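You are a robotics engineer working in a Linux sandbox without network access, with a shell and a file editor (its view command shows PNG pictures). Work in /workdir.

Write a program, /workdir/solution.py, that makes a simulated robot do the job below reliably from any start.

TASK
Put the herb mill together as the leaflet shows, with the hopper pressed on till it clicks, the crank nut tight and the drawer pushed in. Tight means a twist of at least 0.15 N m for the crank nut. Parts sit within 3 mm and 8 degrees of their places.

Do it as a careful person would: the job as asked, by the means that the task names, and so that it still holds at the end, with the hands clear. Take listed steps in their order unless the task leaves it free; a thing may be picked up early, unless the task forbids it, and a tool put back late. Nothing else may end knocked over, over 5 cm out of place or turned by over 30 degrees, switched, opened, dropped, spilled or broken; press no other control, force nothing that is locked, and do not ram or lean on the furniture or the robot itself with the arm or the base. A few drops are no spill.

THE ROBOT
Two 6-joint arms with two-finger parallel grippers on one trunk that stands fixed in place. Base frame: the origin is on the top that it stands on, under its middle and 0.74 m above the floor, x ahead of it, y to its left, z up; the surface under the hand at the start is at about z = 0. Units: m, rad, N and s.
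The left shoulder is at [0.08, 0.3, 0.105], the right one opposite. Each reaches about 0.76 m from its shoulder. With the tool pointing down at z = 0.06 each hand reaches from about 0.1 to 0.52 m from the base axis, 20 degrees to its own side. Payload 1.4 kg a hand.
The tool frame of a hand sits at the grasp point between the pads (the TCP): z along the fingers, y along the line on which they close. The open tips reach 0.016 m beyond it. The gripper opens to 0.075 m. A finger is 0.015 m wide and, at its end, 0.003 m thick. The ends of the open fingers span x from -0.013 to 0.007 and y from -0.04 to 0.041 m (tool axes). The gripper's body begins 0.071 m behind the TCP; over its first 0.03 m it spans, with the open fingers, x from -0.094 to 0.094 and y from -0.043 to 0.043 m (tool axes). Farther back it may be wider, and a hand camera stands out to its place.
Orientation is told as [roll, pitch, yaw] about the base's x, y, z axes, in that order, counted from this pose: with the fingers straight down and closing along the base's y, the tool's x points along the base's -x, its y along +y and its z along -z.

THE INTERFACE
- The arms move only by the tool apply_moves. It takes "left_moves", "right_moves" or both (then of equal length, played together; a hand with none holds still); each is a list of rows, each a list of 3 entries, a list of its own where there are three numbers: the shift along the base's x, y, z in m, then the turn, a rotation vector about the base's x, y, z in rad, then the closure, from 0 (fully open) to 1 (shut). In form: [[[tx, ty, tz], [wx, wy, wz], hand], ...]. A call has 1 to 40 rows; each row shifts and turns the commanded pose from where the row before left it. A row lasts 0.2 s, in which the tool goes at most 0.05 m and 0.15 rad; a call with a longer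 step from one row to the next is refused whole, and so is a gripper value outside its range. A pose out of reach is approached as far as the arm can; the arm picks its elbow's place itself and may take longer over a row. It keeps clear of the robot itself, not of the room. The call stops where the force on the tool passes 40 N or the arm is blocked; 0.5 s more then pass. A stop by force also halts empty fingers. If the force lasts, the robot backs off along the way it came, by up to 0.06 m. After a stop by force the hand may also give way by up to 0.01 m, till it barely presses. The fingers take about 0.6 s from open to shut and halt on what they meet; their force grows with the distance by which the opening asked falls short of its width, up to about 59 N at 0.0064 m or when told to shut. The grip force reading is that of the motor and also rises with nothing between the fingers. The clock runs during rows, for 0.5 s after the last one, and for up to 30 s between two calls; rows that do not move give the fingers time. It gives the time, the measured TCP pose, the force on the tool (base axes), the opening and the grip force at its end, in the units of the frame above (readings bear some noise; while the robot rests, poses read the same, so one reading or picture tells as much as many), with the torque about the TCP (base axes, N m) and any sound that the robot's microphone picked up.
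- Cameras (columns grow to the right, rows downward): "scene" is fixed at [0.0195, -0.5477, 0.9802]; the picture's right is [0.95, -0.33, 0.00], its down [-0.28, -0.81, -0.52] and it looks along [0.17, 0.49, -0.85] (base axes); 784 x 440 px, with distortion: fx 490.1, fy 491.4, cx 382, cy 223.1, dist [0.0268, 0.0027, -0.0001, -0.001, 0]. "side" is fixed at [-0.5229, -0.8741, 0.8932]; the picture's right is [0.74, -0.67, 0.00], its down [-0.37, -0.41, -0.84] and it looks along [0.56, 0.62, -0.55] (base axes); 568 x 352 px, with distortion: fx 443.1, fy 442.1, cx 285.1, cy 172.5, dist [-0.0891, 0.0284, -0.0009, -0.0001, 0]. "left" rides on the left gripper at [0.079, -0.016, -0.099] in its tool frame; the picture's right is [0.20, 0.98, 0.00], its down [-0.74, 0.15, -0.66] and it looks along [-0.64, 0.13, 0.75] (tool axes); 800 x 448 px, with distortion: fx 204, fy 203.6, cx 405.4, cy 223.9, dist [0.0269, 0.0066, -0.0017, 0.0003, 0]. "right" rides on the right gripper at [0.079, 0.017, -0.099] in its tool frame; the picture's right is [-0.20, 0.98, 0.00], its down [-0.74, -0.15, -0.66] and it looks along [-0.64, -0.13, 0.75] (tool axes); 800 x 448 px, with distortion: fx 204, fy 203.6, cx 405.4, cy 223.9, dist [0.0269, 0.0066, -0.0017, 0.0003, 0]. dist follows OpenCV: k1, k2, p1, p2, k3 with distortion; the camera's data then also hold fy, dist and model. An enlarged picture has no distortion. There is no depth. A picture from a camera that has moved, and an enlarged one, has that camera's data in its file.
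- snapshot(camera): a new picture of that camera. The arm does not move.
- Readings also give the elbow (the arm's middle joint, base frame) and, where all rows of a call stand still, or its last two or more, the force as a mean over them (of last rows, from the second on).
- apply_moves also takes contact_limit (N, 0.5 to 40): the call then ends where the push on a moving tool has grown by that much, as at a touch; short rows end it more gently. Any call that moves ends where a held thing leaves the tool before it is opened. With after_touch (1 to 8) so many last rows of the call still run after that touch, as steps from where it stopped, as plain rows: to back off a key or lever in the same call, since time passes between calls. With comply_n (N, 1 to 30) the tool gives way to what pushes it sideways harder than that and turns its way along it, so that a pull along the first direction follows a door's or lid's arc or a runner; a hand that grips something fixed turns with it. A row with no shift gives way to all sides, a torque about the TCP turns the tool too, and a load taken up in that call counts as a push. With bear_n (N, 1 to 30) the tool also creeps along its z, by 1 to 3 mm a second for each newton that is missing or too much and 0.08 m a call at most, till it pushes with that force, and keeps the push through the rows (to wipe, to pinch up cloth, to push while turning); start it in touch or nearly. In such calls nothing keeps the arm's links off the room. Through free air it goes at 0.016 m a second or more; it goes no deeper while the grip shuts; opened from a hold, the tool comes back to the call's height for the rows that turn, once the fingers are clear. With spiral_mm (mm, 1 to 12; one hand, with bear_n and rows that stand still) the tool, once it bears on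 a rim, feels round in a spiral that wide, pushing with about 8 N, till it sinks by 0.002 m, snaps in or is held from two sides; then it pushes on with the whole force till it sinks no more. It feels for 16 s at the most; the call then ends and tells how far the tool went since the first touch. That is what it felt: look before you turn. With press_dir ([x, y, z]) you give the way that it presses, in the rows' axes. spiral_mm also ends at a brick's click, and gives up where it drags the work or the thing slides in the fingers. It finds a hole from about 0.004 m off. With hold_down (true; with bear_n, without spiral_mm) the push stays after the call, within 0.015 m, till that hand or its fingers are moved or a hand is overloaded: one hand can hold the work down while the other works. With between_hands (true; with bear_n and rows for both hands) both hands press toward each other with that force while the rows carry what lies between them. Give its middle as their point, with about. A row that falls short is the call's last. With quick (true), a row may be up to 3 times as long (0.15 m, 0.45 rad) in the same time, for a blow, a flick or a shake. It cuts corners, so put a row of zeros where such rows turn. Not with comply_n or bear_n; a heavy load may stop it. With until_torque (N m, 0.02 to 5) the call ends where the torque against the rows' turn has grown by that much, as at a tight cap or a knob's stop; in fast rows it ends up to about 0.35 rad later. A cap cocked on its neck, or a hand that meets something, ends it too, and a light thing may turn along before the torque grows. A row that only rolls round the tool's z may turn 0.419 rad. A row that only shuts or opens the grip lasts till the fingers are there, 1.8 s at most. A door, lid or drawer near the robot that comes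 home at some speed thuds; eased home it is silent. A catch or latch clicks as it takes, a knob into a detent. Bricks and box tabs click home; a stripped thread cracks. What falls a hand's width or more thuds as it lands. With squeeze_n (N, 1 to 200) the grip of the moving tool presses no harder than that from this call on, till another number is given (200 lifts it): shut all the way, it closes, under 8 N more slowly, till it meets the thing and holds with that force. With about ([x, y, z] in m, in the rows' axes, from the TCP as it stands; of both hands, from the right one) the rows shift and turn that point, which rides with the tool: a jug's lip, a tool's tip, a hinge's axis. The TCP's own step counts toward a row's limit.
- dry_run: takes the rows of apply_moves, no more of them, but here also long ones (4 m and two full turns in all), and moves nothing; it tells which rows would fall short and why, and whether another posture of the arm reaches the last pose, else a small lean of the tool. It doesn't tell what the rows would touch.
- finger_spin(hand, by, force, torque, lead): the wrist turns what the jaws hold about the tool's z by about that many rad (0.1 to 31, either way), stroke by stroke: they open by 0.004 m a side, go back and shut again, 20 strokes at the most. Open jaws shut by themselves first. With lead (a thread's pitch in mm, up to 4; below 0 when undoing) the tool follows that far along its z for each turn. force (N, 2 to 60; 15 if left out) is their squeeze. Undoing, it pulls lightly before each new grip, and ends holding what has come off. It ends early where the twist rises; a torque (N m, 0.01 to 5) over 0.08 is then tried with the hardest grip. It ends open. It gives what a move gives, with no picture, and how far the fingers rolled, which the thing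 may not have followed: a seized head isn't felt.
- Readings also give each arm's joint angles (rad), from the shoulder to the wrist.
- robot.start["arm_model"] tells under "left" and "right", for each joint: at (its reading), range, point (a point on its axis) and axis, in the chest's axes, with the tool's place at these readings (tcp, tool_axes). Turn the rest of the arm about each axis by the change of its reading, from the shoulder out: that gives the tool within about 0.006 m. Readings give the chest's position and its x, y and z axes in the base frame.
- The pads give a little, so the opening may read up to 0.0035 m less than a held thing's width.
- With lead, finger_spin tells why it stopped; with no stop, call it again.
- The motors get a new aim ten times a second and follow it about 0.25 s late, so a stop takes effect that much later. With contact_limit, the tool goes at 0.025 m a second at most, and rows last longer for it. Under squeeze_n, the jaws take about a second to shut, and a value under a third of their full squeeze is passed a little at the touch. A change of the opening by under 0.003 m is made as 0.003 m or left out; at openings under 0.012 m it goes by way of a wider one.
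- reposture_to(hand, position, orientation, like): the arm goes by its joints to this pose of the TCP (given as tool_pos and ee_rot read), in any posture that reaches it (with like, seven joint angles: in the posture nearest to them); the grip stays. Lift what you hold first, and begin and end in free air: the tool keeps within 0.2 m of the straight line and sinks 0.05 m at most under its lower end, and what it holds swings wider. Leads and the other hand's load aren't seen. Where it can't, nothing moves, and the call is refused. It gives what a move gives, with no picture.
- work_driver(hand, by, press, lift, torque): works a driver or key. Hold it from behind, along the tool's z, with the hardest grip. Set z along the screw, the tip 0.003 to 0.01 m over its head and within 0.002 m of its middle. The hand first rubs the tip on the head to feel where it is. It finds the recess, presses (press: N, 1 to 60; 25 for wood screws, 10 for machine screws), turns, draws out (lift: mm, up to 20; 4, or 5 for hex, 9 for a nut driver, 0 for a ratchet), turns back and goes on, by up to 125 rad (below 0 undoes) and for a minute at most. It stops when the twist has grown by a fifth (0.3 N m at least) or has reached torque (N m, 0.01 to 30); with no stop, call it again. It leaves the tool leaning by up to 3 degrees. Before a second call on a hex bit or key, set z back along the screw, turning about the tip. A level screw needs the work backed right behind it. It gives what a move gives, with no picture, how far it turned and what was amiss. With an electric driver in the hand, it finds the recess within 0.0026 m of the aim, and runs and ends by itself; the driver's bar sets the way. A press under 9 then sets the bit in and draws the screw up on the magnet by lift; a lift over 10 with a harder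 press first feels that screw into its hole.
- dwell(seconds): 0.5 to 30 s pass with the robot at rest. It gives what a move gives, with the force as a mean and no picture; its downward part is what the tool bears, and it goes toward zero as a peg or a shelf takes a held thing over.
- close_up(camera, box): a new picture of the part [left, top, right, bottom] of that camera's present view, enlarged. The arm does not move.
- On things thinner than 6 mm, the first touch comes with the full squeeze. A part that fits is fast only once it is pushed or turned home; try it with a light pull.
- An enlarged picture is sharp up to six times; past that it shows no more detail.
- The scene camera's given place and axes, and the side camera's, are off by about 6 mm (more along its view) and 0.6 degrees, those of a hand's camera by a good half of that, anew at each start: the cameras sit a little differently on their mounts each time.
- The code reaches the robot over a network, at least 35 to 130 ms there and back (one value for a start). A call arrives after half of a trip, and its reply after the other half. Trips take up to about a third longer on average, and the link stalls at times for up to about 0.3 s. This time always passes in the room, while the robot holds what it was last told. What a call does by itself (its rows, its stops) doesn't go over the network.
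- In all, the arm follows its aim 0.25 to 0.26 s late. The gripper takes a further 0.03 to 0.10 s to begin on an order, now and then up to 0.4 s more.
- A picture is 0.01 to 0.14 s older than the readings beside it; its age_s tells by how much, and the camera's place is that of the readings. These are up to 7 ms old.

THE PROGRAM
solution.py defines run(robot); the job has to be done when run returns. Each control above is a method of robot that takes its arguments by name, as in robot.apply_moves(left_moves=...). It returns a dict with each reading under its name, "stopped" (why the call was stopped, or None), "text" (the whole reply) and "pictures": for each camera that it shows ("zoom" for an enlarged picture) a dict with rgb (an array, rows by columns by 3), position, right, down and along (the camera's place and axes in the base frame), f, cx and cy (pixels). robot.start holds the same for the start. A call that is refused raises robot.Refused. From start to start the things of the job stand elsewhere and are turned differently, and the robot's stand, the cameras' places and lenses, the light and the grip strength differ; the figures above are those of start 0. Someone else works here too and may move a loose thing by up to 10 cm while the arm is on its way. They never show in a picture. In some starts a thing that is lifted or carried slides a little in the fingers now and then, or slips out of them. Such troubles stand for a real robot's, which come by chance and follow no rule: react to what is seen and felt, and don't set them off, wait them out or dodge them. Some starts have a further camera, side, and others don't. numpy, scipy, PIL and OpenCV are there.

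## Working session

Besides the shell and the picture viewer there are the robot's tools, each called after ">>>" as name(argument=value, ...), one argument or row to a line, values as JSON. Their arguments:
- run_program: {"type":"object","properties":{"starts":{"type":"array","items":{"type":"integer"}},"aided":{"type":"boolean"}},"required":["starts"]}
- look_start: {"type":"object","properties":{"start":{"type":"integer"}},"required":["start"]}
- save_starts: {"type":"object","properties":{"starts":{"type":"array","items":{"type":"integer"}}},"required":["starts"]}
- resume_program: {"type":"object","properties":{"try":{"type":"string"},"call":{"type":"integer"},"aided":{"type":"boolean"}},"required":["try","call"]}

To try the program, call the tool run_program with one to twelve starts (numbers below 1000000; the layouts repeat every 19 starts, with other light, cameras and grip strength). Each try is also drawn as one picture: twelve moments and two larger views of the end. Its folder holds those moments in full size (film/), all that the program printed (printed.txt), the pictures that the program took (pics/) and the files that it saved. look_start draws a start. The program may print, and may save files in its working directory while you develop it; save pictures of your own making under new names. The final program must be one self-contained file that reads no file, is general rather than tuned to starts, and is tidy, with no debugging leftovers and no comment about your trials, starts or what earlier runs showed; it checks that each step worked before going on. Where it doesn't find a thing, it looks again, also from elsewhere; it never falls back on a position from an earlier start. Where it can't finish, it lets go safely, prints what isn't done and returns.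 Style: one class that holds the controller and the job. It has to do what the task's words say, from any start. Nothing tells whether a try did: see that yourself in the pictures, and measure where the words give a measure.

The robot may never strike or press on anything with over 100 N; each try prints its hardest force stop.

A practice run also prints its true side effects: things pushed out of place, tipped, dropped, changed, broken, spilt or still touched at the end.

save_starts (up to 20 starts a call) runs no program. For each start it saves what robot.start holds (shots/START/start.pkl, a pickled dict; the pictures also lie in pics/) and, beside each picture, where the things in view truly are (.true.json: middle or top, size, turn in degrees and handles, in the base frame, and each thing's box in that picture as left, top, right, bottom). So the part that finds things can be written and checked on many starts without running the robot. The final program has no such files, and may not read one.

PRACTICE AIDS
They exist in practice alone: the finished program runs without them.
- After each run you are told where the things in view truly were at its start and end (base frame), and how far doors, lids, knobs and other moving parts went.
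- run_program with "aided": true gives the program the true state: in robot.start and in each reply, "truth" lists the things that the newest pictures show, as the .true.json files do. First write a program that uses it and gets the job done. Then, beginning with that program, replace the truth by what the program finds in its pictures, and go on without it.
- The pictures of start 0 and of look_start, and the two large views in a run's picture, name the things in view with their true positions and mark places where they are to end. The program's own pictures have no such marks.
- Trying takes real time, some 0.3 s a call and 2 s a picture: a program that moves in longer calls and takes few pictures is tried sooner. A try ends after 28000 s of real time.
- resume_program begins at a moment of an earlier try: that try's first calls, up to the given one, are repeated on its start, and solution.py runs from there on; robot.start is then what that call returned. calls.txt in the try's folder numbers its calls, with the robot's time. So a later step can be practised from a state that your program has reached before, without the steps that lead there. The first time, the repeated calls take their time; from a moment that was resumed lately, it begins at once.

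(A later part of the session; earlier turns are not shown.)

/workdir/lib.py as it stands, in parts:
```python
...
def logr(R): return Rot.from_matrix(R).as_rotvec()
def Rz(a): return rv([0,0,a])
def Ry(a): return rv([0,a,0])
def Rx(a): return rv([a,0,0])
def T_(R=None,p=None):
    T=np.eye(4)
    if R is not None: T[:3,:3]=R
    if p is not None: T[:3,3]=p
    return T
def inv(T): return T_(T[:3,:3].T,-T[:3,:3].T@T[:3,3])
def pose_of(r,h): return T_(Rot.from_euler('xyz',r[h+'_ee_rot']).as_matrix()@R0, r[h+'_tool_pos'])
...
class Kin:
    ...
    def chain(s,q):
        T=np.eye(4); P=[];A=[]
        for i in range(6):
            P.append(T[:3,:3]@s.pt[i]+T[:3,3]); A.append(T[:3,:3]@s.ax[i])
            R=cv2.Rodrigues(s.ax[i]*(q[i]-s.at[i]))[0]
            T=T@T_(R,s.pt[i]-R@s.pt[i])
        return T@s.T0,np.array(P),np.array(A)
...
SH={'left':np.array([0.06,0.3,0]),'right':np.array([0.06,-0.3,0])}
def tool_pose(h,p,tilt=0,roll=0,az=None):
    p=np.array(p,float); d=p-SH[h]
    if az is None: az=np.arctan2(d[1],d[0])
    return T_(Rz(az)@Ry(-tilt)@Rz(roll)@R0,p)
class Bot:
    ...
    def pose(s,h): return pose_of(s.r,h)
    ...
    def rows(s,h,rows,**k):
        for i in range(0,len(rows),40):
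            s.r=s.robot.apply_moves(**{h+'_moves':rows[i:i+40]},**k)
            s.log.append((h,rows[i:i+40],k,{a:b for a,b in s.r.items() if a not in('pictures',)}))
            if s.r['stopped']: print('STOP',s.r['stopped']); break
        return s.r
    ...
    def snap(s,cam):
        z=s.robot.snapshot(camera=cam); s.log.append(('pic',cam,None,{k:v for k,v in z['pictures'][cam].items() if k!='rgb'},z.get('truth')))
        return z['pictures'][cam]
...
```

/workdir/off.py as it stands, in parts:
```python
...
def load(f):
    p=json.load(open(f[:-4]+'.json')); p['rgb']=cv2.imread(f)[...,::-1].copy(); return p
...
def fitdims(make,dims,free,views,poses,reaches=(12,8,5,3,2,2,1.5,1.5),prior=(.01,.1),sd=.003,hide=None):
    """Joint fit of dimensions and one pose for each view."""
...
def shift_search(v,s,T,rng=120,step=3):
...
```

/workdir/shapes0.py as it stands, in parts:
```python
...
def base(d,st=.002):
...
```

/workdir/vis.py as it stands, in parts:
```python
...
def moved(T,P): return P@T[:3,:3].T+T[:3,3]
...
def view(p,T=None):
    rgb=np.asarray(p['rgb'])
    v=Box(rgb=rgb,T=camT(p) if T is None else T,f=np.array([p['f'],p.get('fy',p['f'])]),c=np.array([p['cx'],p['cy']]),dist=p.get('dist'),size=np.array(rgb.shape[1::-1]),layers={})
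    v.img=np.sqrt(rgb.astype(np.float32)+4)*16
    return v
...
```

View /workdir/v/a.png

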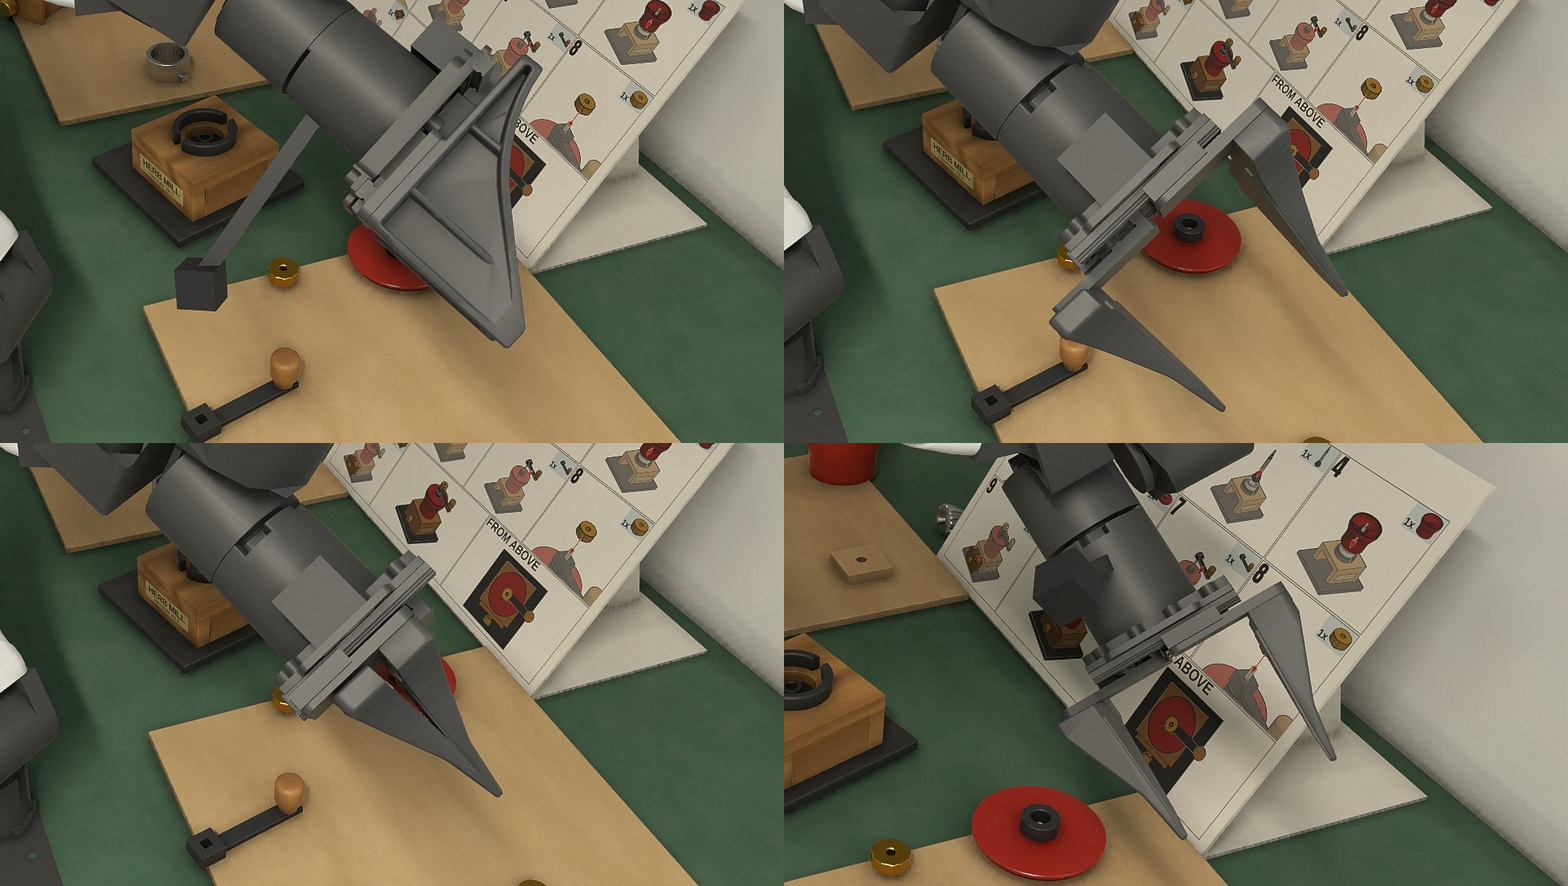

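```bash
cd /workdir && python3 - <<'E'
from off import *
import pickle
st=pickle.load(open('shots/0/start.pkl','rb'))
for h in SH:
    K=Kin(st,h); T=K.T0
    print(h,K.at,K.rng.T)
    print('joint pts in tool frame\n',moved(inv(T),K.pt),'\naxes\n',K.ax@T[:3,:3])
    T,P,A=K.chain(np.zeros(6)); print('zero\n',T,'\n',P,'\n',A)
print(st['arm_model']['left'].keys(), [k for k in st.keys()])
E
cat m_arm3.py; cat m_arm.py; python3 -c "
import json;print(json.dumps(json.load(open('/workdir/shots/0/pics/000_scene.true.json')))[:3500])"
```

```text
left [0.011  0.4381 1.3383 1.375  1.5539 0.0181] [[-2.5831 -1.5359  0.0349 -1.5359  0.0349 -2.0595]
 [ 3.0194  2.0595  3.0543  1.5359  3.1067  2.0595]]
joint pts in tool frame
 [[ 0.3371  0.0107  0.0521]
 [ 0.3175  0.0096  0.011 ]
 [ 0.208   0.0035 -0.2291]
 [-0.0439 -0.0013 -0.2403]
 [-0.0835 -0.0007 -0.1664]
 [-0.044   0.0001 -0.131 ]] 
axes
 [[-0.01    0.0168  0.9998]
 [-0.0182  0.9997 -0.017 ]
 [-0.0182  0.9997 -0.017 ]
 [-0.0182  0.9997 -0.017 ]
 [-0.9998 -0.0182 -0.    ]
 [-0.      0.     -1.    ]]
zero
 [[ 1.     -0.     -0.0001  0.064 ]
 [-0.0001 -0.0001 -1.      0.1336]
 [ 0.      1.     -0.0001  0.6881]
 [ 0.      0.      0.      1.    ]] 
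 [[ 0.06    0.3     0.0643]
 [ 0.08    0.3     0.1052]
 [ 0.08    0.3     0.3692]
 [ 0.02    0.3     0.6142]
 [-0.0195  0.3     0.6881]
 [ 0.02    0.2646  0.6881]] 
 [[ 0.      0.     -1.    ]
 [ 0.0001  1.      0.    ]
 [ 0.0001  1.     -0.    ]
 [ 0.0001  1.     -0.    ]
 [-1.      0.0001 -0.0001]
 [ 0.0001  1.      0.0001]]
right [0.0096 0.4517 1.2884 1.4226 1.5589 0.0148] [[-2.5831 -1.5359  0.0349 -1.5359  0.0349 -2.0595]
 [ 3.0194  2.0595  3.0543  1.5359  3.1067  2.0595]]
joint pts in tool frame
 [[ 0.3365 -0.0083  0.064 ]
 [ 0.3174 -0.0075  0.0227]
 [ 0.2072 -0.0031 -0.2172]
 [-0.0439  0.0009 -0.2403]
 [-0.0834  0.0007 -0.1663]
 [-0.0439  0.0001 -0.1311]] 
axes
 [[ 0.0212  0.0115 -0.9997]
 [ 0.0149  0.9998  0.0118]
 [ 0.0149  0.9998  0.0118]
 [ 0.0149  0.9998  0.0118]
 [ 0.9999 -0.0148  0.    ]
 [-0.     -0.      1.    ]]
zero
 [[ 1.      0.0002 -0.0001  0.0639]
 [ 0.0001  0.0001  1.     -0.1337]
 [ 0.0002 -1.      0.0001  0.6884]
 [ 0.      0.      0.      1.    ]] 
 [[ 0.06   -0.3     0.0643]
 [ 0.08   -0.3     0.1052]
 [ 0.0799 -0.3     0.3693]
 [ 0.02   -0.3     0.6143]
 [-0.0195 -0.3     0.6883]
 [ 0.02   -0.2647  0.6883]] 
 [[ 0.      0.      1.    ]
 [ 0.      1.      0.    ]
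 [ 0.      1.     -0.    ]
 [ 0.      1.     -0.    ]
 [ 1.      0.0001  0.0001]
 [-0.0001  1.      0.0001]]
dict_keys(['at', 'range', 'point', 'axis', 'slides', 'tcp', 'tool_axes']) ['stopped', 'text', 't', 'left_tool_pos', 'left_ee_rot', 'left_ft_force', 'left_moment', 'left_finger_gap', 'left_finger_force', 'left_joint angles', 'left_elbow', 'right_tool_pos', 'right_ee_rot', 'right_ft_force', 'right_moment', 'right_finger_gap', 'right_finger_force', 'right_joint angles', 'right_elbow', 'chest position', 'chest axes', 'pictures', 'arm_model']
exec(open('m_arm2.py').read().split('for which in')[0])
for which in (('sag','base'),('sag','base','dir'),('sag','base','len'),('sag','base','axes'),('sag','base','ecc'),('sag','base','dir','len','gain','axes')):
  print(which)
  for k in (0,8,10):
    st=pickle.load(open(f'shots/{k}/start.pkl','rb')); D=pickle.load(open(f'arm{k}.pkl','rb'))
    for h in SH:
        K=Kin(st,h); rows=[]; qp=None
        for hh,Tt,Tr,r,sc,C in D:
            if hh!=h: continue
            q=K.ik(pose_of(r,h),np.array(r[h+'_joint angles'])[J])[0]
            dq=q-(qp if qp is not None else K.ik(tool_pose(h,[.3,SH[h][1],.2],.4))[0]); qp=q
            if sc<.58: continue
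            F,S,Nm=feats(K,q,Tr,which); e=np.r_[(Tt-Tr)[:3,3],logr(Tt[:3,:3]@Tr[:3,:3].T)]
            T,P,A=K.chain(q); c=Tr[:3,3]
            if 'dir' in which: F=np.c_[F,F[:,:6]*np.tanh(dq/.03)]; S=np.r_[S,[.01]*6]; Nm+=['dir%d'%j for j in range(6)]
            if 'ecc' in which: F=np.c_[F,F[:,:6]*np.sin(2*q),F[:,:6]*np.cos(2*q)]; S=np.r_[S,[.01]*12]
            if 'len' in which:
                for j in (1,2,3): F=np.c_[F,np.r_[P[j+1]-P[j],0,0,0]]
                F=np.c_[F,np.r_[A[1],0,0,0]]; S=np.r_[S,.01,.01,.03,.003]
            if 'axes' in which:
                for j in (1,2,3,4):
                    u=np.cross(A[j],P[j+1]-P[j]); u/=np.linalg.norm(u)
                    for a in (u,np.cross(u,A[j])): F=np.c_[F,np.r_[np.cross(a,c-P[j]),a]]; S=np.r_[S,.01]
            rows.append((F,e,np.linalg.inv(C+np.diag([.0007**2]*3+[.002**2]*3)),np.sqrt(np.diag(C)[:3].max())))
        x=np.linalg.solve(sum(F.T@W@F for F,e,W,s in rows)+np.diag(S**-2),sum(F.T@W@e for F,e,W,s in rows))
        res=np.array([e-F@x for F,e,W,s in rows if s<.0012])
        print(' ',k,h[0],len(res),'chi %.1f'%np.mean([(e-F@x)@W@(e-F@x) for F,e,W,s in rows]),np.round(res.std(0)*([1000]*3+[57.3]*3),2),' '.join('%s:%.0f'%(n,a*1000) for n,a in zip(Nm,x) if 'dir' in n or n[0]=='b'))
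from off import *
import shapes0 as S, sys
def truth(k):
    out=[]
    for c in ('scene','side','left','right'):
        for t in json.load(open(f'shots/{k}/pics/000_{c}.true.json'))['things']:
            if not any(t['name']==o['name'] and t['centre']==o['centre'] for o in out): out.append(t)
    return out
def marks(k):
    M=[]
    for t in truth(k):
        if 'yaw' not in t: continue
        c=np.r_[t['centre'][:2],0]; a=np.radians(t['yaw'])
        if t['name']=='parts board': M.append([S.board(),T_(Rz(a+np.pi/2),c)])
        if t['name']=='leaflet': M.append([S.leaflet(S.LEAF),T_(Rz(a+np.pi/2),c)])
        if t['name']=='mill base': M.append([S.base(S.BASE,.006),T_(Rz(a),c)@T_(p=[0,.013,0])])
    return M
def clear(uv): return uv[:,1]<175+np.maximum(0,np.abs(uv[:,0]-400)-80)*1.0
if __name__=='__main__':
  k=int(sys.argv[1]); run=f'005_start{k}'
  log=pickle.load(open(f'runs/{run}/log.pkl','rb')); F=runpics(run); M=marks(k)
  V=[];R=[];n=0
  for e in log:
    if e[0]=='pic':
        if e[1] in SH: v=view(load(F[n])); v.h=e[1]; v.read=v.T.copy(); v.r=last; V.append(v)
        n+=1
    else: last=e[3]
  W=join(*[placed(s,T) for s,T in M])
  for v in V:
    P,D=seen_edges(v,W,np.eye(4)); uv,t,n=normals(v,P,D); ok=clear(uv); P,D,n=P[ok][::2],D[ok][::2],n[ok][::2]
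    im=blurred(v,2.5); gx=cv2.Sobel(im,-1,1,0)/8*5; gy=cv2.Sobel(im,-1,0,1)/8*5
    g=np.radians(np.arange(-5,5.1,.7)); W3=np.stack(np.meshgrid(g,g,g),-1).reshape(-1,3)
    Y=(P-v.T[:3,3])@v.T[:3,:3]; U=lens(v,Y[None]+np.cross(W3[:,None],Y[None]))
    s=((sample(gx,U)*n[:,:1]+sample(gy,U)*n[:,1:])**2).sum(2); w=W3[(s/(s+400)*inside(v,U)).mean(1).argmax()]
    v.T=v.T@T_(rv(-w))
  nm=len(M); LF=dict(S.LEAF); li=[i for i in range(nm) if len(M[i][0].tris)==2 and M[i][0].pts[:,2].max()>.1][0]
  for it,reach in enumerate((6,6,4,4,3,3,2,2,1.5,1.5,1,1,1)):
    N=3*nm+6*len(V)+4; H=np.zeros((N,N)); g=np.zeros(N); tris=np.concatenate([moved(T,s.tris) for s,T in M])
    for i,v in enumerate(V):
        v.sc=[]
        for j,(s,T) in enumerate(M):
            P,D=seen_edges(v,s,T,tris,most=150); X=moved(T,P)
            if len(P)==0: continue
            uv,t,n=normals(v,X,D@T[:3,:3].T); ok=clear(uv)
            if ok.sum()==0: continue
            X,uv,t,n,P=X[ok],uv[ok],t[ok],n[ok],P[ok]; e,q=find_edges(v,uv,t,n,reach)
            G=np.stack([((pixels(v,X+1e-6*a)-uv)*n).sum(1)/1e-6 for a in np.eye(3)],1)
            Jm=np.zeros((len(X),N)); Jm[:,3*j:3*j+2]=G[:,:2]; Jm[:,3*j+2]=np.cross(X-T[:3,3],G)[:,2]
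            o=3*nm+6*i; Jm[:,o:o+3]=-G; Jm[:,o+3:o+6]=-np.cross(X-v.T[:3,3],G)
            if j==li:
                f=(P[:,2]-LF['z0'])/(LF['z1']-LF['z0']); Gl=G@T[:3,:3]
                Jm[:,-4:]=np.c_[Gl[:,0]*(1-f),Gl[:,0]*f,Gl[:,2]*f,Gl[:,1]*P[:,1]/LF['w']]
            w=q/(1+(e/reach*1.5)**2)/reach**2; H+=Jm.T@(Jm*w[:,None]); g+=Jm.T@(w*e); v.sc+=list(q*np.exp(-.5*e**2))
    M0=marks(k); Wt=np.r_[np.tile([.0003**-2]*2+[.005**-2],nm),np.tile([.01**-2]*3+[.05**-2]*3,len(V)),[.02**-2]*4]
    for j in range(nm): g[3*j:3*j+3]+=Wt[:3]*np.r_[(M0[j][1]-M[j][1])[:2,3],logr(M0[j][1][:3,:3]@M[j][1][:3,:3].T)[2]]
    x=np.linalg.solve(H+np.diag(Wt),g)
    for j in range(nm): M[j][1]=nudged(M[j][1],np.r_[x[3*j:3*j+2],0,0,0,x[3*j+2]],M[j][1][:3,3])
    for i,v in enumerate(V): o=3*nm+6*i; v.T=nudged(v.T,x[o:o+6],v.T[:3,3])
    for kk,a in zip(('x0','x1','z1','w'),x[-4:]): LF[kk]+=a
    M[li][0]=S.leaflet(LF)
  C=np.linalg.inv(H+np.diag(Wt)); print(LF); out=[]
  for s,T in M: print(T[:2,3],np.degrees(logr(T[:3,:3])[2]))
  for i,v in enumerate(V):
    o=3*nm+6*i; sd=np.sqrt(np.diag(C)[o:o+6])
    print(v.h[0],'%.2f %d'%(np.mean(v.sc),len(v.sc)),np.round((v.T-v.read)[:3,3]*1000,1),np.round(np.degrees(logr(v.T[:3,:3]@v.read[:3,:3].T)),2),'sd %.1f'%(sd[:3].max()*1000))
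    out.append((v.h,v.T,v.read,v.r,np.mean(v.sc),C[o:o+6,o:o+6]))
  pickle.dump(out,open(f'arm{k}.pkl','wb'))
  W=join(*[placed(s,T) for s,T in M])
  grid([draw(v,[(W,np.eye(4))]) for v in V[2::8]],2,w=700)
{"time_s": 0.0, "things": [{"name": "mill base", "centre": [0.356, -0.025, 0.035], "size": [0.15, 0.15, 0.07], "yaw": -60.0, "tilt": 0, "foot_top_z": [0.0, 0.07], "box": [401, 179, 491, 243]}, {"name": "ring burr", "centre": [0.2, 0.041, 0.012], "size": [0.06, 0.047, 0.024], "yaw": -126.0, "tilt": 0, "foot_top_z": [0.0, 0.024], "box": [362, 202, 384, 227]}, {"name": "burr spindle", "centre": [0.13, 0.167, 0.056], "size": [0.031, 0.031, 0.113], "yaw": 5.0, "tilt": 0, "foot_top_z": [0.0, 0.113], "box": [323, 152, 336, 186]}, {"name": "bearing bush", "centre": [0.327, -0.212, 0.018], "size": [0.023, 0.023, 0.019], "yaw": -63.0, "tilt": 0, "foot_top_z": [0.008, 0.027]}, {"name": "hopper lid", "centre": [0.378, -0.376, 0.019], "size": [0.09, 0.09, 0.021], "yaw": 75.0, "tilt": 0, "foot_top_z": [0.008, 0.029], "box": [503, 337, 551, 384]}, {"name": "mill crank", "centre": [0.145, -0.132, 0.017], "size": [0.098, 0.023, 0.034], "yaw": 58.0, "tilt": 0, "foot_top_z": [0.0, 0.034], "box": [362, 261, 383, 310]}, {"name": "mill drawer", "centre": [0.37, 0.364, 0.027], "size": [0.084, 0.113, 0.038], "yaw": 150.0, "tilt": 0, "foot_top_z": [0.008, 0.046], "box": [379, 79, 414, 119]}, {"name": "mill hopper", "centre": [0.253, 0.221, 0.038], "size": [0.09, 0.09, 0.06], "yaw": -71.0, "tilt": 0, "foot_top_z": [0.008, 0.068], "box": [351, 121, 389, 162]}, {"name": "crank nut", "centre": [0.293, -0.415, 0.015], "size": [0.026, 0.026, 0.014], "yaw": -161.0, "tilt": 0, "foot_top_z": [0.008, 0.022], "box": [488, 386, 504, 402]}, {"name": "parts board", "centre": [0.316, 0.277, 0.009], "size":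 [0.3, 0.33, 0.018], "yaw": -90.0, "tilt": 0, "foot_top_z": [0.0, 0.018], "box": [311, 77, 468, 193]}, {"name": "parts board", "centre": [0.318, -0.303, 0.004], "size": [0.3, 0.33, 0.008], "yaw": -90.0, "tilt": 0, "foot_top_z": [0.0, 0.008], "box": [380, 267, 593, 444]}, {"name": "leaflet", "centre": [0.578, -0.012, 0.133], "size": [0.42, 0.193, 0.265], "yaw": -90.0, "tilt": 0, "foot_top_z": [0.0, 0.265], "box": [458, 38, 655, 279]}]}
```

```bash
cd /workdir
cat > arm0.py <<'E'
from lib import *
UPPER,FORE,CRANK,WRIST=.264,.245,.06,.0739
TIP=np.array([.044,0,.1664])
def fk(h,a):
    T=T_(Rz(a[0]),SH[h])@T_(Ry(a[1]),[.02,0,.1052])@T_(Ry(a[2]),[0,0,UPPER])@T_(Ry(a[3]),[-CRANK,0,FORE])@T_(Rx(a[4])@Rz(a[5]),[0,0,WRIST])
    return T@T_(p=TIP)
def ik(h,T):
    R=T[:3,:3]; W=T[:3,3]-R@TIP-SH[h]; a1=np.arctan2(W[1],W[0]); R=Rz(-a1)@R
    ph=np.arctan2(R[0,2],R[2,2])%(2*np.pi); a5=-np.arcsin(R[1,2]); a6=np.arctan2(R[1,0],R[1,1])
    x=np.hypot(W[0],W[1])-.02-WRIST*np.sin(ph); z=W[2]-.1052-WRIST*np.cos(ph)
    L=np.hypot(FORE,CRANK); b=np.arccos(np.clip((x*x+z*z-UPPER**2-L*L)/(2*UPPER*L),-1,1))
    a2=np.arctan2(x,z)-np.arctan2(L*np.sin(b),UPPER+L*np.cos(b)); a3=b+np.arctan2(CRANK,FORE)
    return np.array([a1,a2,a3,ph-a2-a3,a5,a6])
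if __name__=='__main__':
    for k in range(19):
        st=pickle.load(open(f'shots/{k}/start.pkl','rb'))
        for h in SH:
            K=Kin(st,h); T=pose_of(st,h); a=ik(h,T)
            if k in(0,3,7,12): print(k,h,a,np.array(st[h+'_joint angles'])[J],np.abs(fk(h,a)-T).max(),K.pt[0],st[h+'_tool_pos'],st[h+'_ee_rot'])
E
python3 arm0.py
cat > solution.py <<'E'
import sys,os,json; sys.path.insert(0,'/workdir')
from arm0 import *
def run(robot):
    k=int(os.getcwd().split('start')[-1]); b=Bot(robot); log=[]
    c={h:ik(h,b.pose(h)) for h in SH}
    def cmd(h,a,still=0,n=None,**kw):
        n=n or int(np.abs(a-c[h]).max()/.06)+1
        P=[fk(h,c[h]+(a-c[h])*i/n) for i in range(n+1)]
        b.rows(h,[[(y[:3,3]-x[:3,3]).tolist(),logr(y[:3,:3]@x[:3,:3].T).tolist(),b.grip[h]] for x,y in zip(P,P[1:])]+[[[0,0,0],[0,0,0],b.grip[h]]]*still,**kw)
        m=ik(h,b.pose(h)); c[h]=m.copy() if b.r['stopped'] else a.copy(); log.append((h,a.copy(),m,np.array(b.r[h+'_joint angles'])[J],b.r['t'],b.r[h+'_ft_force']))
        return m
    if k in (0,8):
        h='right' if k==0 else 'left'
        a=ik(h,tool_pose(h,[.35,-.1 if k==0 else .2,.17],.35)); cmd(h,a)
        for sg in (1,-1,1):
            cmd(h,c[h]+sg*.05)
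            for i in range(2): cmd(h,c[h].copy())
            for s in (2,2,1,1,1): cmd(h,c[h]+sg*s*.001)
            for i in range(22): cmd(h,c[h]-sg*.003)
        rs=np.random.RandomState(k)
        for i in range(60):
            p=np.array([rs.uniform(.25,.4),rs.uniform(.0,.4)*(1 if h=='left' else -1),rs.uniform(.14,.2)]); a=ik(h,tool_pose(h,p,rs.uniform(.35,.6),rs.uniform(-.8,.8)))
            if abs(a[3])<1.45:
                cmd(h,a); cmd(h,a+rs.choice([-1,1],6)*.06); 
    else:
        tr={t['name']:t for t in json.load(open(f'/workdir/shots/{k}/pics/000_scene.true.json'))['things']}
        t=tr['mill base']; print(t); X=np.array(t['centre']); h='left'; b.grip[h]=1
        p=b.pose(h)[:3,3]; cmd(h,ik(h,tool_pose(h,[p[0],p[1],.18],.4)))
        p=np.array([X[0]-.025,X[1]+.10,.16]); cmd(h,ik(h,tool_pose(h,p,.3))); p[2]=.05; cmd(h,ik(h,tool_pose(h,p,.2)))
        for i in range(16):
            p[1]-=.008; cmd(h,ik(h,tool_pose(h,p,.2)),still=2); print(p-b.pose(h)[:3,3],b.r[h+'_ft_force'])
        p[1]+=.03; cmd(h,ik(h,tool_pose(h,p,.2))); p[2]=.18; cmd(h,ik(h,tool_pose(h,p,.4)))
    pickle.dump(log,open('log.pkl','wb'))
E
```

```text
0 left [-0.0111  0.4381  1.339   1.3742  0.0172 -0.0181] [0.01  0.438 1.339 1.375 1.553 0.017] 4.440892098500626e-16 [0.06   0.3    0.0643] [0.3977, 0.2926, 0.113] [-0.017, 0.01, 0.007]
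0 right [ 0.0091  0.4512  1.2895  1.4218 -0.0133  0.0141] [0.009 0.452 1.288 1.422 1.559 0.014] 7.945033519973776e-16 [ 0.06   -0.3     0.0643] [0.3977, -0.2941, 0.1212] [0.013, 0.021, -0.005]
3 left [ 1.0884  0.3945  1.4305  1.3207 -0.0137  1.0674] [-1.089  0.394  1.429  1.321  1.585 -1.068] 1.1102230246251565e-16 [0.0599 0.3001 0.0642] [0.1869, 0.6303, 0.1057] [0.003, 0.014, 0.021]
3 right [ 0.011   0.4516  1.2893  1.4198 -0.0158 -0.008 ] [ 0.01   0.452  1.288  1.421  1.557 -0.009] 3.3306690738754696e-16 [ 0.0599 -0.2999  0.0642] [0.3982, -0.294, 0.121] [0.016, 0.019, 0.019]
7 left [-0.0121  0.4367  1.3421  1.3745  0.0162 -0.0191] [0.012 0.438 1.34  1.375 1.555 0.019] 4.440892098500626e-16 [0.06   0.3001 0.0641] [0.3969, 0.2924, 0.1128] [-0.016, 0.012, 0.007]
7 right [-0.6486  0.1119  1.721   1.318   0.0093 -0.6305] [-0.649  0.11   1.721  1.318  1.58  -0.63 ] 2.220446049250313e-16 [ 0.06   -0.2999  0.0641] [0.2537, -0.4813, 0.1223] [-0.002, 0.013, -0.018]
12 left [ 0.812   0.0807  1.7913  1.283  -0.0093  0.796 ] [-0.813  0.082  1.789  1.285  1.58  -0.796] 1.6653345369377348e-16 [0.06   0.2999 0.0643] [0.2143, 0.5107, 0.1134] [-0.003, 0.016, 0.016]
12 right [ 0.0097  0.4509  1.2853  1.4252 -0.0143  0.0147] [0.009 0.45  1.285 1.426 1.557 0.014] 4.440892098500626e-16 [ 0.06   -0.3001  0.0643] [0.3978, -0.2937, 0.1223] [0.014, 0.02, -0.005]
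```

>>> run_program(
  starts=[0,8,16],
)

```text
start 0: the program crashed; ended at 3 s after 2 calls; force stops 0; side effects: none; picture: runs/007_start0/film.png
truly, at the start (base frame, m): mill base middle [0.356, -0.025, 0.035], turned -60.0 degrees; ring burr middle [0.2, 0.041, 0.012], turned -126.0 degrees; burr spindle middle [0.13, 0.167, 0.056], turned 5.0 degrees; bearing bush middle [0.327, -0.212, 0.018], turned -63.0 degrees; hopper lid middle [0.378, -0.376, 0.019], turned 75.0 degrees; mill crank middle [0.145, -0.132, 0.017], turned 58.0 degrees; mill drawer middle [0.37, 0.364, 0.027], turned 150.0 degrees; mill hopper middle [0.253, 0.221, 0.038], turned -71.0 degrees; crank nut middle [0.293, -0.415, 0.015], turned -161.0 degrees; parts board middle [0.316, 0.277, 0.009], turned -90.0 degrees; parts board middle [0.318, -0.303, 0.004], turned -90.0 degrees; leaflet middle [0.578, -0.012, 0.133], turned -90.0 degrees
truly, at the end (base frame, m): mill base middle [0.356, -0.025, 0.035], turned -60.0 degrees; ring burr middle [0.2, 0.041, 0.012], turned -126.0 degrees; burr spindle middle [0.13, 0.167, 0.056], turned 5.0 degrees; bearing bush middle [0.327, -0.212, 0.018], turned -63.0 degrees; hopper lid middle [0.378, -0.376, 0.019], turned 75.0 degrees; mill crank middle [0.145, -0.132, 0.017], turned 58.0 degrees; mill drawer middle [0.37, 0.364, 0.027], turned 150.0 degrees; mill hopper middle [0.253, 0.221, 0.038], turned -71.0 degrees; crank nut middle [0.293, -0.415, 0.015], turned -161.0 degrees; parts board middle [0.316, 0.277, 0.009], turned -90.0 degrees; leaflet middle [0.578, -0.012, 0.133], turned -90.0 degrees; parts board middle [0.318, -0.303, 0.004], turned -90.0 degrees
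Traceback (most recent call last):
  File "solution.py", line 16, in run
    cmd(h,c[h]+sg*.05)
    ~~~^^^^^^^^^^^^^^^
  File "solution.py", line 9, in cmd
    b.rows(h,[[(y[:3,3]-x[:3,3]).tolist(),logr(y[:3,:3]@x[:3,:3].T).tolist(),b.grip[h]] for x,y in zip(P,P[1:])]+[[[0,0,0],[0,0,0],b.grip[h]]]*still,**kw)
    ~~~~~~^^^^^^^^^^^^^^^^^^^^^^^^^^^^^^^^^^^^^^^^^^^^^^^^^^^^^^^^^^^^^^^^^^^^^^^^^^^^^^^^^^^^^^^^^^^^^^^^^^^^^^^^^^^^^^^^^^^^^^^^^^^^^^^^^^^^^^^^^^^^^^^^
  File "/workdir/lib.py", line 69, in rows
    s.r=s.robot.apply_moves(**{h+'_moves':rows[i:i+40]},**k)
        ~~~~~~~~~~~~~~~~~~~^^^^^^^^^^^^^^^^^^^^^^^^^^^^^^^^^
Refused: row 1 steps farther than a row can; nothing moved

start 8: the program crashed; ended at 2 s after 2 calls; force stops 0; side effects: none; picture: runs/007_start8/film.png
truly, at the start (base frame, m): mill base middle [0.319, 0.085, 0.035], turned 127.0 degrees; ring burr middle [0.2, 0.302, 0.02], turned 7.0 degrees; burr spindle middle [0.469, -0.035, 0.056], turned 99.0 degrees; bearing bush middle [0.209, -0.306, 0.018], turned -117.0 degrees; hopper lid middle [0.248, -0.134, 0.019], turned -179.0 degrees; mill crank middle [0.256, -0.365, 0.025], turned 24.0 degrees; mill drawer middle [0.202, 0.458, 0.027], turned -44.0 degrees; mill hopper middle [0.418, 0.411, 0.038], turned 178.0 degrees; crank nut middle [0.364, -0.304, 0.015], turned 162.0 degrees; parts board middle [0.346, 0.358, 0.009], turned -90.0 degrees; parts board middle [0.346, -0.222, 0.004], turned -90.0 degrees; leaflet middle [0.607, 0.068, 0.133], turned -90.0 degrees; washing tub middle [0.296, -0.685, 0.03], turned -90.0 degrees; tea towel middle [0.279, -0.704, 0.028], its own corners [[0.287, -0.605, 0.009], [0.387, -0.648, 0.005], [0.343, -0.704, 0.035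], [0.163, -0.696, 0.005]], 17% lying open
truly, at the end (base frame, m): mill base middle [0.319, 0.085, 0.035], turned 127.0 degrees; ring burr middle [0.2, 0.302, 0.02], turned 7.0 degrees; burr spindle middle [0.469, -0.035, 0.056], turned 99.0 degrees; bearing bush middle [0.209, -0.306, 0.018], turned -117.0 degrees; hopper lid middle [0.248, -0.134, 0.019], turned -179.0 degrees; mill crank middle [0.256, -0.365, 0.025], turned 24.0 degrees; mill drawer middle [0.202, 0.458, 0.027], turned -44.0 degrees; mill hopper middle [0.418, 0.411, 0.038], turned 178.0 degrees; crank nut middle [0.364, -0.304, 0.015], turned 162.0 degrees; parts board middle [0.346, -0.222, 0.004], turned -90.0 degrees; parts board middle [0.346, 0.358, 0.009], turned -90.0 degrees; leaflet middle [0.607, 0.068, 0.133], turned -90.0 degrees; washing tub middle [0.296, -0.685, 0.03], turned -90.0 degrees; tea towel middle [0.279, -0.704, 0.028], its own corners [[0.287, -0.605, 0.009], [0.387, -0.648, 0.005], [0.343, -0.704, 0.035], [0.163, -0.696, 0.005]], 17% lying open
Traceback (most recent call last):
  File "solution.py", line 16, in run
    cmd(h,c[h]+sg*.05)
    ~~~^^^^^^^^^^^^^^^
  File "solution.py", line 9, in cmd
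    b.rows(h,[[(y[:3,3]-x[:3,3]).tolist(),logr(y[:3,:3]@x[:3,:3].T).tolist(),b.grip[h]] for x,y in zip(P,P[1:])]+[[[0,0,0],[0,0,0],b.grip[h]]]*still,**kw)
    ~~~~~~^^^^^^^^^^^^^^^^^^^^^^^^^^^^^^^^^^^^^^^^^^^^^^^^^^^^^^^^^^^^^^^^^^^^^^^^^^^^^^^^^^^^^^^^^^^^^^^^^^^^^^^^^^^^^^^^^^^^^^^^^^^^^^^^^^^^^^^^^^^^^^^^
  File "/workdir/lib.py", line 69, in rows
    s.r=s.robot.apply_moves(**{h+'_moves':rows[i:i+40]},**k)
        ~~~~~~~~~~~~~~~~~~~^^^^^^^^^^^^^^^^^^^^^^^^^^^^^^^^^
Refused: row 1 steps farther than a row can; nothing moved

start 16: the program ran to its end; ended at 31 s after 21 calls; force stops 0; side effects: none; picture: runs/007_start16/film.png
truly, at the start (base frame, m): mill base middle [0.382, 0.106, 0.035], turned 74.0 degrees; ring burr middle [0.231, 0.238, 0.02], turned 67.0 degrees; burr spindle middle [0.455, 0.34, 0.064], turned -174.0 degrees; bearing bush middle [0.444, -0.216, 0.018], turned -111.0 degrees; hopper lid middle [0.216, -0.296, 0.019], turned 109.0 degrees; mill crank middle [0.396, -0.341, 0.025], turned 144.0 degrees; mill drawer middle [0.184, 0.401, 0.027], turned -86.0 degrees; mill hopper middle [0.41, 0.488, 0.038], turned -31.0 degrees; crank nut middle [0.469, -0.261, 0.015], turned -63.0 degrees; parts board middle [0.347, -0.21, 0.004], turned -89.0 degrees; parts board middle [0.341, 0.37, 0.009], turned -89.0 degrees; washing tub middle [0.296, -0.685, 0.03], turned -90.0 degrees; leaflet middle [0.605, 0.083, 0.133], turned -89.0 degrees; tea towel middle [0.279, -0.704, 0.028], its own corners [[0.287, -0.605, 0.009], [0.387, -0.648, 0.005], [0.343, -0.704, 0.035], [0.163, -0.696, 0.005]], 17% lying open
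truly, at the end (base frame, m): mill base middle [0.38, 0.09, 0.035], turned 76.0 degrees; ring burr middle [0.231, 0.238, 0.02], turned 67.0 degrees; burr spindle middle [0.455, 0.34, 0.064], turned -174.0 degrees; bearing bush middle [0.444, -0.216, 0.018], turned -111.0 degrees; hopper lid middle [0.216, -0.296, 0.019], turned 109.0 degrees; mill crank middle [0.396, -0.341, 0.025], turned 144.0 degrees; mill drawer middle [0.184, 0.401, 0.027], turned -86.0 degrees; mill hopper middle [0.41, 0.488, 0.038], turned -31.0 degrees; crank nut middle [0.469, -0.261, 0.015], turned -63.0 degrees; parts board middle [0.347, -0.21, 0.004], turned -89.0 degrees; leaflet middle [0.605, 0.083, 0.133], turned -89.0 degrees; parts board middle [0.341, 0.37, 0.009], turned -89.0 degrees; washing tub middle [0.296, -0.685, 0.03], turned -90.0 degrees; tea towel middle [0.279, -0.704, 0.028], its own corners [[0.287, -0.605, 0.009], [0.387, -0.648, 0.005], [0.343, -0.704, 0.035], [0.163, -0.696, 0.005]], 17% lying open
{'name': 'mill base', 'centre': [0.382, 0.106, 0.035], 'size': [0.15, 0.15, 0.07], 'yaw': 74.0, 'tilt': 0, 'foot_top_z': [0.0, 0.07], 'box': [371, 209, 449, 267]}
[ 0.0012 -0.0026 -0.0064] [-0.9, 0.8, 1.6]
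[ 0.0048 -0.0035 -0.0028] [-2.4, 2.7, -0.6]
[ 0.0072 -0.0043  0.0005] [-4.0, 1.9, -0.8]
[ 0.0067 -0.0055  0.0005] [-3.7, 2.5, -1.3]
[ 0.0064 -0.013  -0.0004] [-4.9, 5.7, -0.7]
[ 0.0064 -0.021  -0.0008] [-3.9, 7.8, -0.5]
[ 0.0064 -0.029  -0.0018] [-4.3, 9.0, 0.8]
[ 0.0064 -0.037  -0.0023] [-4.5, 10.4, 1.0]
[ 0.0063 -0.045  -0.0031] [-3.3, 12.3, 2.9]
[ 0.0063 -0.0531 -0.0038] [-2.2, 14.1, 1.1]
[ 0.006  -0.0611 -0.0047] [-2.0, 15.9, 2.1]
[ 0.006  -0.069  -0.0053] [-2.2, 17.4, 1.9]
[ 0.006  -0.0768 -0.0063] [-2.9, 19.4, 2.1]
[ 0.0064 -0.0788 -0.0077] [-0.8, 18.5, 2.4]
[ 0.0067 -0.0819 -0.0089] [-3.8, 19.6, 2.9]
[ 0.0072 -0.0854 -0.0098] [-2.4, 19.4, 2.7]
```

```bash
cd /workdir && python3 - <<'E'
s=open('solution.py').read()
s=s.replace("n=n or int(np.abs(a-c[h]).max()/.06)+1","n=n or int(max(np.abs(a-c[h]).max(),abs((a-c[h])[1:4].sum()))/.06)+1")
i=s.index("    else:\n        tr=")
s=s[:i]+'''    else:
        import shapes0 as S, vis
        from off import shift_search,fitdims
        tr={t['name']:t for t in json.load(open(f'/workdir/shots/{k}/pics/000_scene.true.json'))['things']}
        t=tr['mill base']; B=T_(Rz(np.radians(t['yaw'])),t['centre'][:2]+[0])@T_(p=[0,.013,0]); h='left'
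        p=b.pose(h)[:3,3]; cmd(h,ik(h,tool_pose(h,[p[0],p[1],.18],.4)))
        az=np.radians(t['yaw']-90)
        for z in (.13,.095):
            cmd(h,ik(h,tool_pose(h,B[:3,3]+[0,0,z],.15,.0,az)))
            v=vis.view(b.snap(h)); B=shift_search(v,S.base(S.BASE),B,30,1); B=fitdims(S.base,S.BASE,[],[v],[B],reaches=(6,4,3,2,1.5))[1][0]; print(B)
        G=tool_pose(h,B[:3,3]+B[:3,2]*.076,.1,.0,az); a=ik(h,G); m=cmd(h,a); m=cmd(h,c[h]+.7*(a-m)); print(b.pose(h)-G); b.snap(h)
        b.grip[h]=1; cmd(h,c[h].copy(),still=4); print(b.r[h+'_finger_gap'],b.r[h+'_finger_force'],b.r[h+'_ft_force']); b.snap(h)
        G=fk(h,c[h]); P0=b.pose(h)
        for i in range(8):
            G=T_(p=[0,0,.005])@G; cmd(h,ik(h,G),still=2); print('up',(b.pose(h)-P0)[:3,3],logr(b.pose(h)[:3,:3]@P0[:3,:3].T),b.r[h+'_ft_force'],b.r[h+'_moment'])
        b.snap(h); G=T_(p=[0,0,-.022])@G
        for i in range(12):
            G=T_(Rz(-.1)@G[:3,:3],G[:3,3]+[-.008,0,0]); cmd(h,ik(h,G),still=2); print('turn',(b.pose(h)-P0)[:3,3],logr(b.pose(h)[:3,:3]@P0[:3,:3].T),b.r[h+'_ft_force'],b.r[h+'_moment'],b.r[h+'_finger_gap'])
        b.snap(h); cmd(h,ik(h,b.pose(h))); b.grip[h]=0; cmd(h,c[h].copy(),still=4); cmd(h,ik(h,tool_pose(h,b.pose(h)[:3,3]+[0,0,.08],.4)))
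    pickle.dump(log,open('log.pkl','wb'))
'''
open('solution.py','w').write(s)
E
```

```text
(no output)
```

>>> run_program(
  starts=[0,8,16],
)

```text
start 0: the program ran to its end; ended at 317 s after 211 calls; force stops 0; side effects: none; picture: runs/008_start0/film.png
truly, at the start (base frame, m): mill base middle [0.356, -0.025, 0.035], turned -60.0 degrees; ring burr middle [0.2, 0.041, 0.012], turned -126.0 degrees; burr spindle middle [0.13, 0.167, 0.056], turned 5.0 degrees; bearing bush middle [0.327, -0.212, 0.018], turned -63.0 degrees; hopper lid middle [0.378, -0.376, 0.019], turned 75.0 degrees; mill crank middle [0.145, -0.132, 0.017], turned 58.0 degrees; mill drawer middle [0.37, 0.364, 0.027], turned 150.0 degrees; mill hopper middle [0.253, 0.221, 0.038], turned -71.0 degrees; crank nut middle [0.293, -0.415, 0.015], turned -161.0 degrees; parts board middle [0.316, 0.277, 0.009], turned -90.0 degrees; parts board middle [0.318, -0.303, 0.004], turned -90.0 degrees; leaflet middle [0.578, -0.012, 0.133], turned -90.0 degrees
truly, at the end (base frame, m): mill base middle [0.356, -0.025, 0.035], turned -60.0 degrees; ring burr middle [0.2, 0.041, 0.012], turned -126.0 degrees; burr spindle middle [0.13, 0.167, 0.056], turned 5.0 degrees; bearing bush middle [0.327, -0.212, 0.018], turned -63.0 degrees; hopper lid middle [0.378, -0.376, 0.019], turned 75.0 degrees; mill crank middle [0.145, -0.132, 0.017], turned 58.0 degrees; mill drawer middle [0.37, 0.364, 0.027], turned 150.0 degrees; mill hopper middle [0.253, 0.221, 0.038], turned -71.0 degrees; crank nut middle [0.293, -0.415, 0.015], turned -161.0 degrees; parts board middle [0.316, 0.277, 0.009], turned -90.0 degrees; parts board middle [0.318, -0.303, 0.004],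 turned -90.0 degrees; leaflet middle [0.578, -0.012, 0.133], turned -90.0 degrees

start 8: the program ran to its end; ended at 320 s after 211 calls; force stops 0; side effects: none; picture: runs/008_start8/film.png
truly, at the start (base frame, m): mill base middle [0.319, 0.085, 0.035], turned 127.0 degrees; ring burr middle [0.2, 0.302, 0.02], turned 7.0 degrees; burr spindle middle [0.469, -0.035, 0.056], turned 99.0 degrees; bearing bush middle [0.209, -0.306, 0.018], turned -117.0 degrees; hopper lid middle [0.248, -0.134, 0.019], turned -179.0 degrees; mill crank middle [0.256, -0.365, 0.025], turned 24.0 degrees; mill drawer middle [0.202, 0.458, 0.027], turned -44.0 degrees; mill hopper middle [0.418, 0.411, 0.038], turned 178.0 degrees; crank nut middle [0.364, -0.304, 0.015], turned 162.0 degrees; parts board middle [0.346, 0.358, 0.009], turned -90.0 degrees; parts board middle [0.346, -0.222, 0.004], turned -90.0 degrees; leaflet middle [0.607, 0.068, 0.133], turned -90.0 degrees; washing tub middle [0.296, -0.685, 0.03], turned -90.0 degrees; tea towel middle [0.279, -0.704, 0.028], its own corners [[0.287, -0.605, 0.009], [0.387, -0.648, 0.005], [0.343, -0.704, 0.035], [0.163, -0.696, 0.005]], 17% lying open
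truly, at the end (base frame, m): mill base middle [0.258, 0.05, 0.035], turned 130.0 degrees; ring burr middle [0.2, 0.302, 0.02], turned 7.0 degrees; burr spindle middle [0.469, -0.035, 0.056], turned 99.0 degrees; bearing bush middle [0.209, -0.306, 0.018], turned -117.0 degrees; hopper lid middle [0.248, -0.134, 0.019], turned -179.0 degrees; mill crank middle [0.256, -0.365, 0.025], turned 24.0 degrees; mill drawer middle [0.202, 0.458, 0.027], turned -44.0 degrees; mill hopper middle [0.418, 0.411, 0.038], turned 178.0 degrees; crank nut middle [0.364, -0.304, 0.015], turned 162.0 degrees; parts board middle [0.346, -0.222, 0.004], turned -90.0 degrees; parts board middle [0.346, 0.358, 0.009], turned -90.0 degrees; leaflet middle [0.607, 0.068, 0.133], turned -90.0 degrees; washing tub middle [0.296, -0.685, 0.03], turned -90.0 degrees; tea towel middle [0.279, -0.704, 0.028], its own corners [[0.287, -0.605, 0.009], [0.387, -0.648, 0.005], [0.343, -0.704, 0.035], [0.163, -0.696, 0.005]], 17% lying open

start 16: the program ran to its end; ended at 48 s after 35 calls; force stops 0; side effects: none; picture: runs/008_start16/film.png
truly, at the start (base frame, m): mill base middle [0.382, 0.106, 0.035], turned 74.0 degrees; ring burr middle [0.231, 0.238, 0.02], turned 67.0 degrees; burr spindle middle [0.455, 0.34, 0.064], turned -174.0 degrees; bearing bush middle [0.444, -0.216, 0.018], turned -111.0 degrees; hopper lid middle [0.216, -0.296, 0.019], turned 109.0 degrees; mill crank middle [0.396, -0.341, 0.025], turned 144.0 degrees; mill drawer middle [0.184, 0.401, 0.027], turned -86.0 degrees; mill hopper middle [0.41, 0.488, 0.038], turned -31.0 degrees; crank nut middle [0.469, -0.261, 0.015], turned -63.0 degrees; parts board middle [0.347,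 -0.21, 0.004], turned -89.0 degrees; parts board middle [0.341, 0.37, 0.009], turned -89.0 degrees; washing tub middle [0.296, -0.685, 0.03], turned -90.0 degrees; leaflet middle [0.605, 0.083, 0.133], turned -89.0 degrees; tea towel middle [0.279, -0.704, 0.028], its own corners [[0.287, -0.605, 0.009], [0.387, -0.648, 0.005], [0.343, -0.704, 0.035], [0.163, -0.696, 0.005]], 17% lying open
truly, at the end (base frame, m): mill base middle [0.326, 0.058, 0.035], turned 13.0 degrees; ring burr middle [0.231, 0.238, 0.02], turned 67.0 degrees; burr spindle middle [0.455, 0.34, 0.064], turned -174.0 degrees; bearing bush middle [0.444, -0.216, 0.018], turned -111.0 degrees; hopper lid middle [0.216, -0.296, 0.019], turned 109.0 degrees; mill crank middle [0.396, -0.341, 0.025], turned 144.0 degrees; mill drawer middle [0.184, 0.401, 0.027], turned -86.0 degrees; mill hopper middle [0.41, 0.488, 0.038], turned -31.0 degrees; crank nut middle [0.469, -0.261, 0.015], turned -63.0 degrees; parts board middle [0.347, -0.21, 0.004], turned -89.0 degrees; leaflet middle [0.605, 0.083, 0.133], turned -89.0 degrees; parts board middle [0.341, 0.37, 0.009], turned -89.0 degrees; washing tub middle [0.296, -0.685, 0.03], turned -90.0 degrees; tea towel middle [0.279, -0.704, 0.028], its own corners [[0.287, -0.605, 0.009], [0.387, -0.648, 0.005], [0.343, -0.704, 0.035], [0.163, -0.696, 0.005]], 17% lying open
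match ['0.65']
{}
[[ 0.2509 -0.9673  0.0374  0.369 ]
 [ 0.967   0.2487 -0.0549  0.1214]
 [ 0.0438  0.05    0.9978 -0.0046]
 [ 0.      0.      0.      1.    ]]
match ['0.62']
{}
[[ 0.2568 -0.9656  0.0412  0.3713]
 [ 0.9662  0.2555 -0.0359  0.1196]
 [ 0.0242  0.049   0.9985 -0.0051]
 [ 0.      0.      0.      1.    ]]
[[-0.0019 -0.0035 -0.0094 -0.0061]
 [-0.0028  0.001   0.0071  0.0017]
 [ 0.011   0.004  -0.001   0.0038]
 [ 0.      0.      0.      0.    ]]
0.0606 53.5 [-6.9, 2.6, 0.0]
up [0.     0.0001 0.0001] [0. 0. 0.] [-6.3, 1.9, -0.9] [0.18, -0.21, 0.02]
up [0.0002 0.     0.0004] [ 0.0034  0.0084 -0.0009] [-8.0, 3.1, -4.7] [0.09, -0.17, 0.02]
up [0.0002 0.0001 0.0007] [ 0.0073  0.0146 -0.0008] [-7.2, 3.1, -7.0] [0.07, -0.13, 0.06]
up [0.0003 0.0001 0.001 ] [ 0.0089  0.0203 -0.0008] [-8.7, 2.6, -8.5] [0.05, -0.11, 0.01]
up [0.0005 0.0001 0.0013] [ 0.0136  0.0294 -0.0006] [-8.4, 2.5, -11.2] [0.02, -0.05, 0.01]
up [0.0004 0.0002 0.0015] [ 0.0172  0.0346 -0.0005] [-9.4, 2.9, -13.4] [0.09, -0.05, 0.0]
up [0.     0.0006 0.0018] [ 0.0225  0.0424 -0.0003] [-8.5, 2.6, -15.7] [0.05, -0.02, 0.05]
up [0.     0.0006 0.0021] [ 0.0275  0.0525 -0.0003] [-8.8, 3.4, -18.3] [0.07, -0.01, 0.03]
turn [-0.0012 -0.0014  0.001 ] [ 0.0146  0.0322 -0.0106] [5.5, -5.3, -0.2] [0.4, 0.04, 0.78] 0.0606
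turn [-0.0024 -0.0003  0.0009] [ 0.0049  0.0152 -0.068 ] [5.7, -2.8, -0.9] [-0.06, 0.26, 1.12] 0.0606
turn [-0.0032  0.0002  0.0005] [-0.0054 -0.0087 -0.1702] [5.4, -1.1, -3.5] [0.06, 0.02, 0.94] 0.0607
turn [-0.0035 -0.0014 -0.0001] [-0.0137 -0.0378 -0.2866] [8.1, -1.0, -3.4] [-0.3, 0.37, 0.78] 0.0608
turn [-0.0031 -0.0056 -0.001 ] [-0.0221 -0.068  -0.4083] [11.4, -2.7, -3.7] [-0.38, 0.43, 0.65] 0.061
turn [-0.0023 -0.0123 -0.0007] [-0.0349 -0.1029 -0.5212] [13.7, -3.4, -3.4] [-0.32, 0.7, 0.5] 0.0612
turn [-0.0067 -0.0178  0.    ] [-0.0434 -0.1266 -0.6307] [13.6, -5.6, -3.1] [-0.21, 0.71, 0.5] 0.0612
turn [-0.0165 -0.0209  0.0005] [-0.0499 -0.1328 -0.7336] [11.5, -5.9, -3.8] [-0.14, 0.68, 0.45] 0.0612
turn [-0.0251 -0.0238  0.0015] [-0.0494 -0.1361 -0.835 ] [12.8, -6.0, -3.9] [-0.13, 0.62, 0.5] 0.0612
turn [-0.0326 -0.0266  0.0022] [-0.052  -0.1406 -0.9435] [13.5, -6.7, -3.3] [-0.08, 0.59, 0.47] 0.0612
turn [-0.0418 -0.0283  0.0026] [-0.0538 -0.1435 -1.0442] [12.0, -8.3, -3.9] [-0.09, 0.59, 0.5] 0.0612
turn [-0.0509 -0.0269  0.0032] [-0.0475 -0.1451 -1.1426] [12.5, -6.2, -4.8] [-0.22, 0.53, 0.41] 0.0601
```

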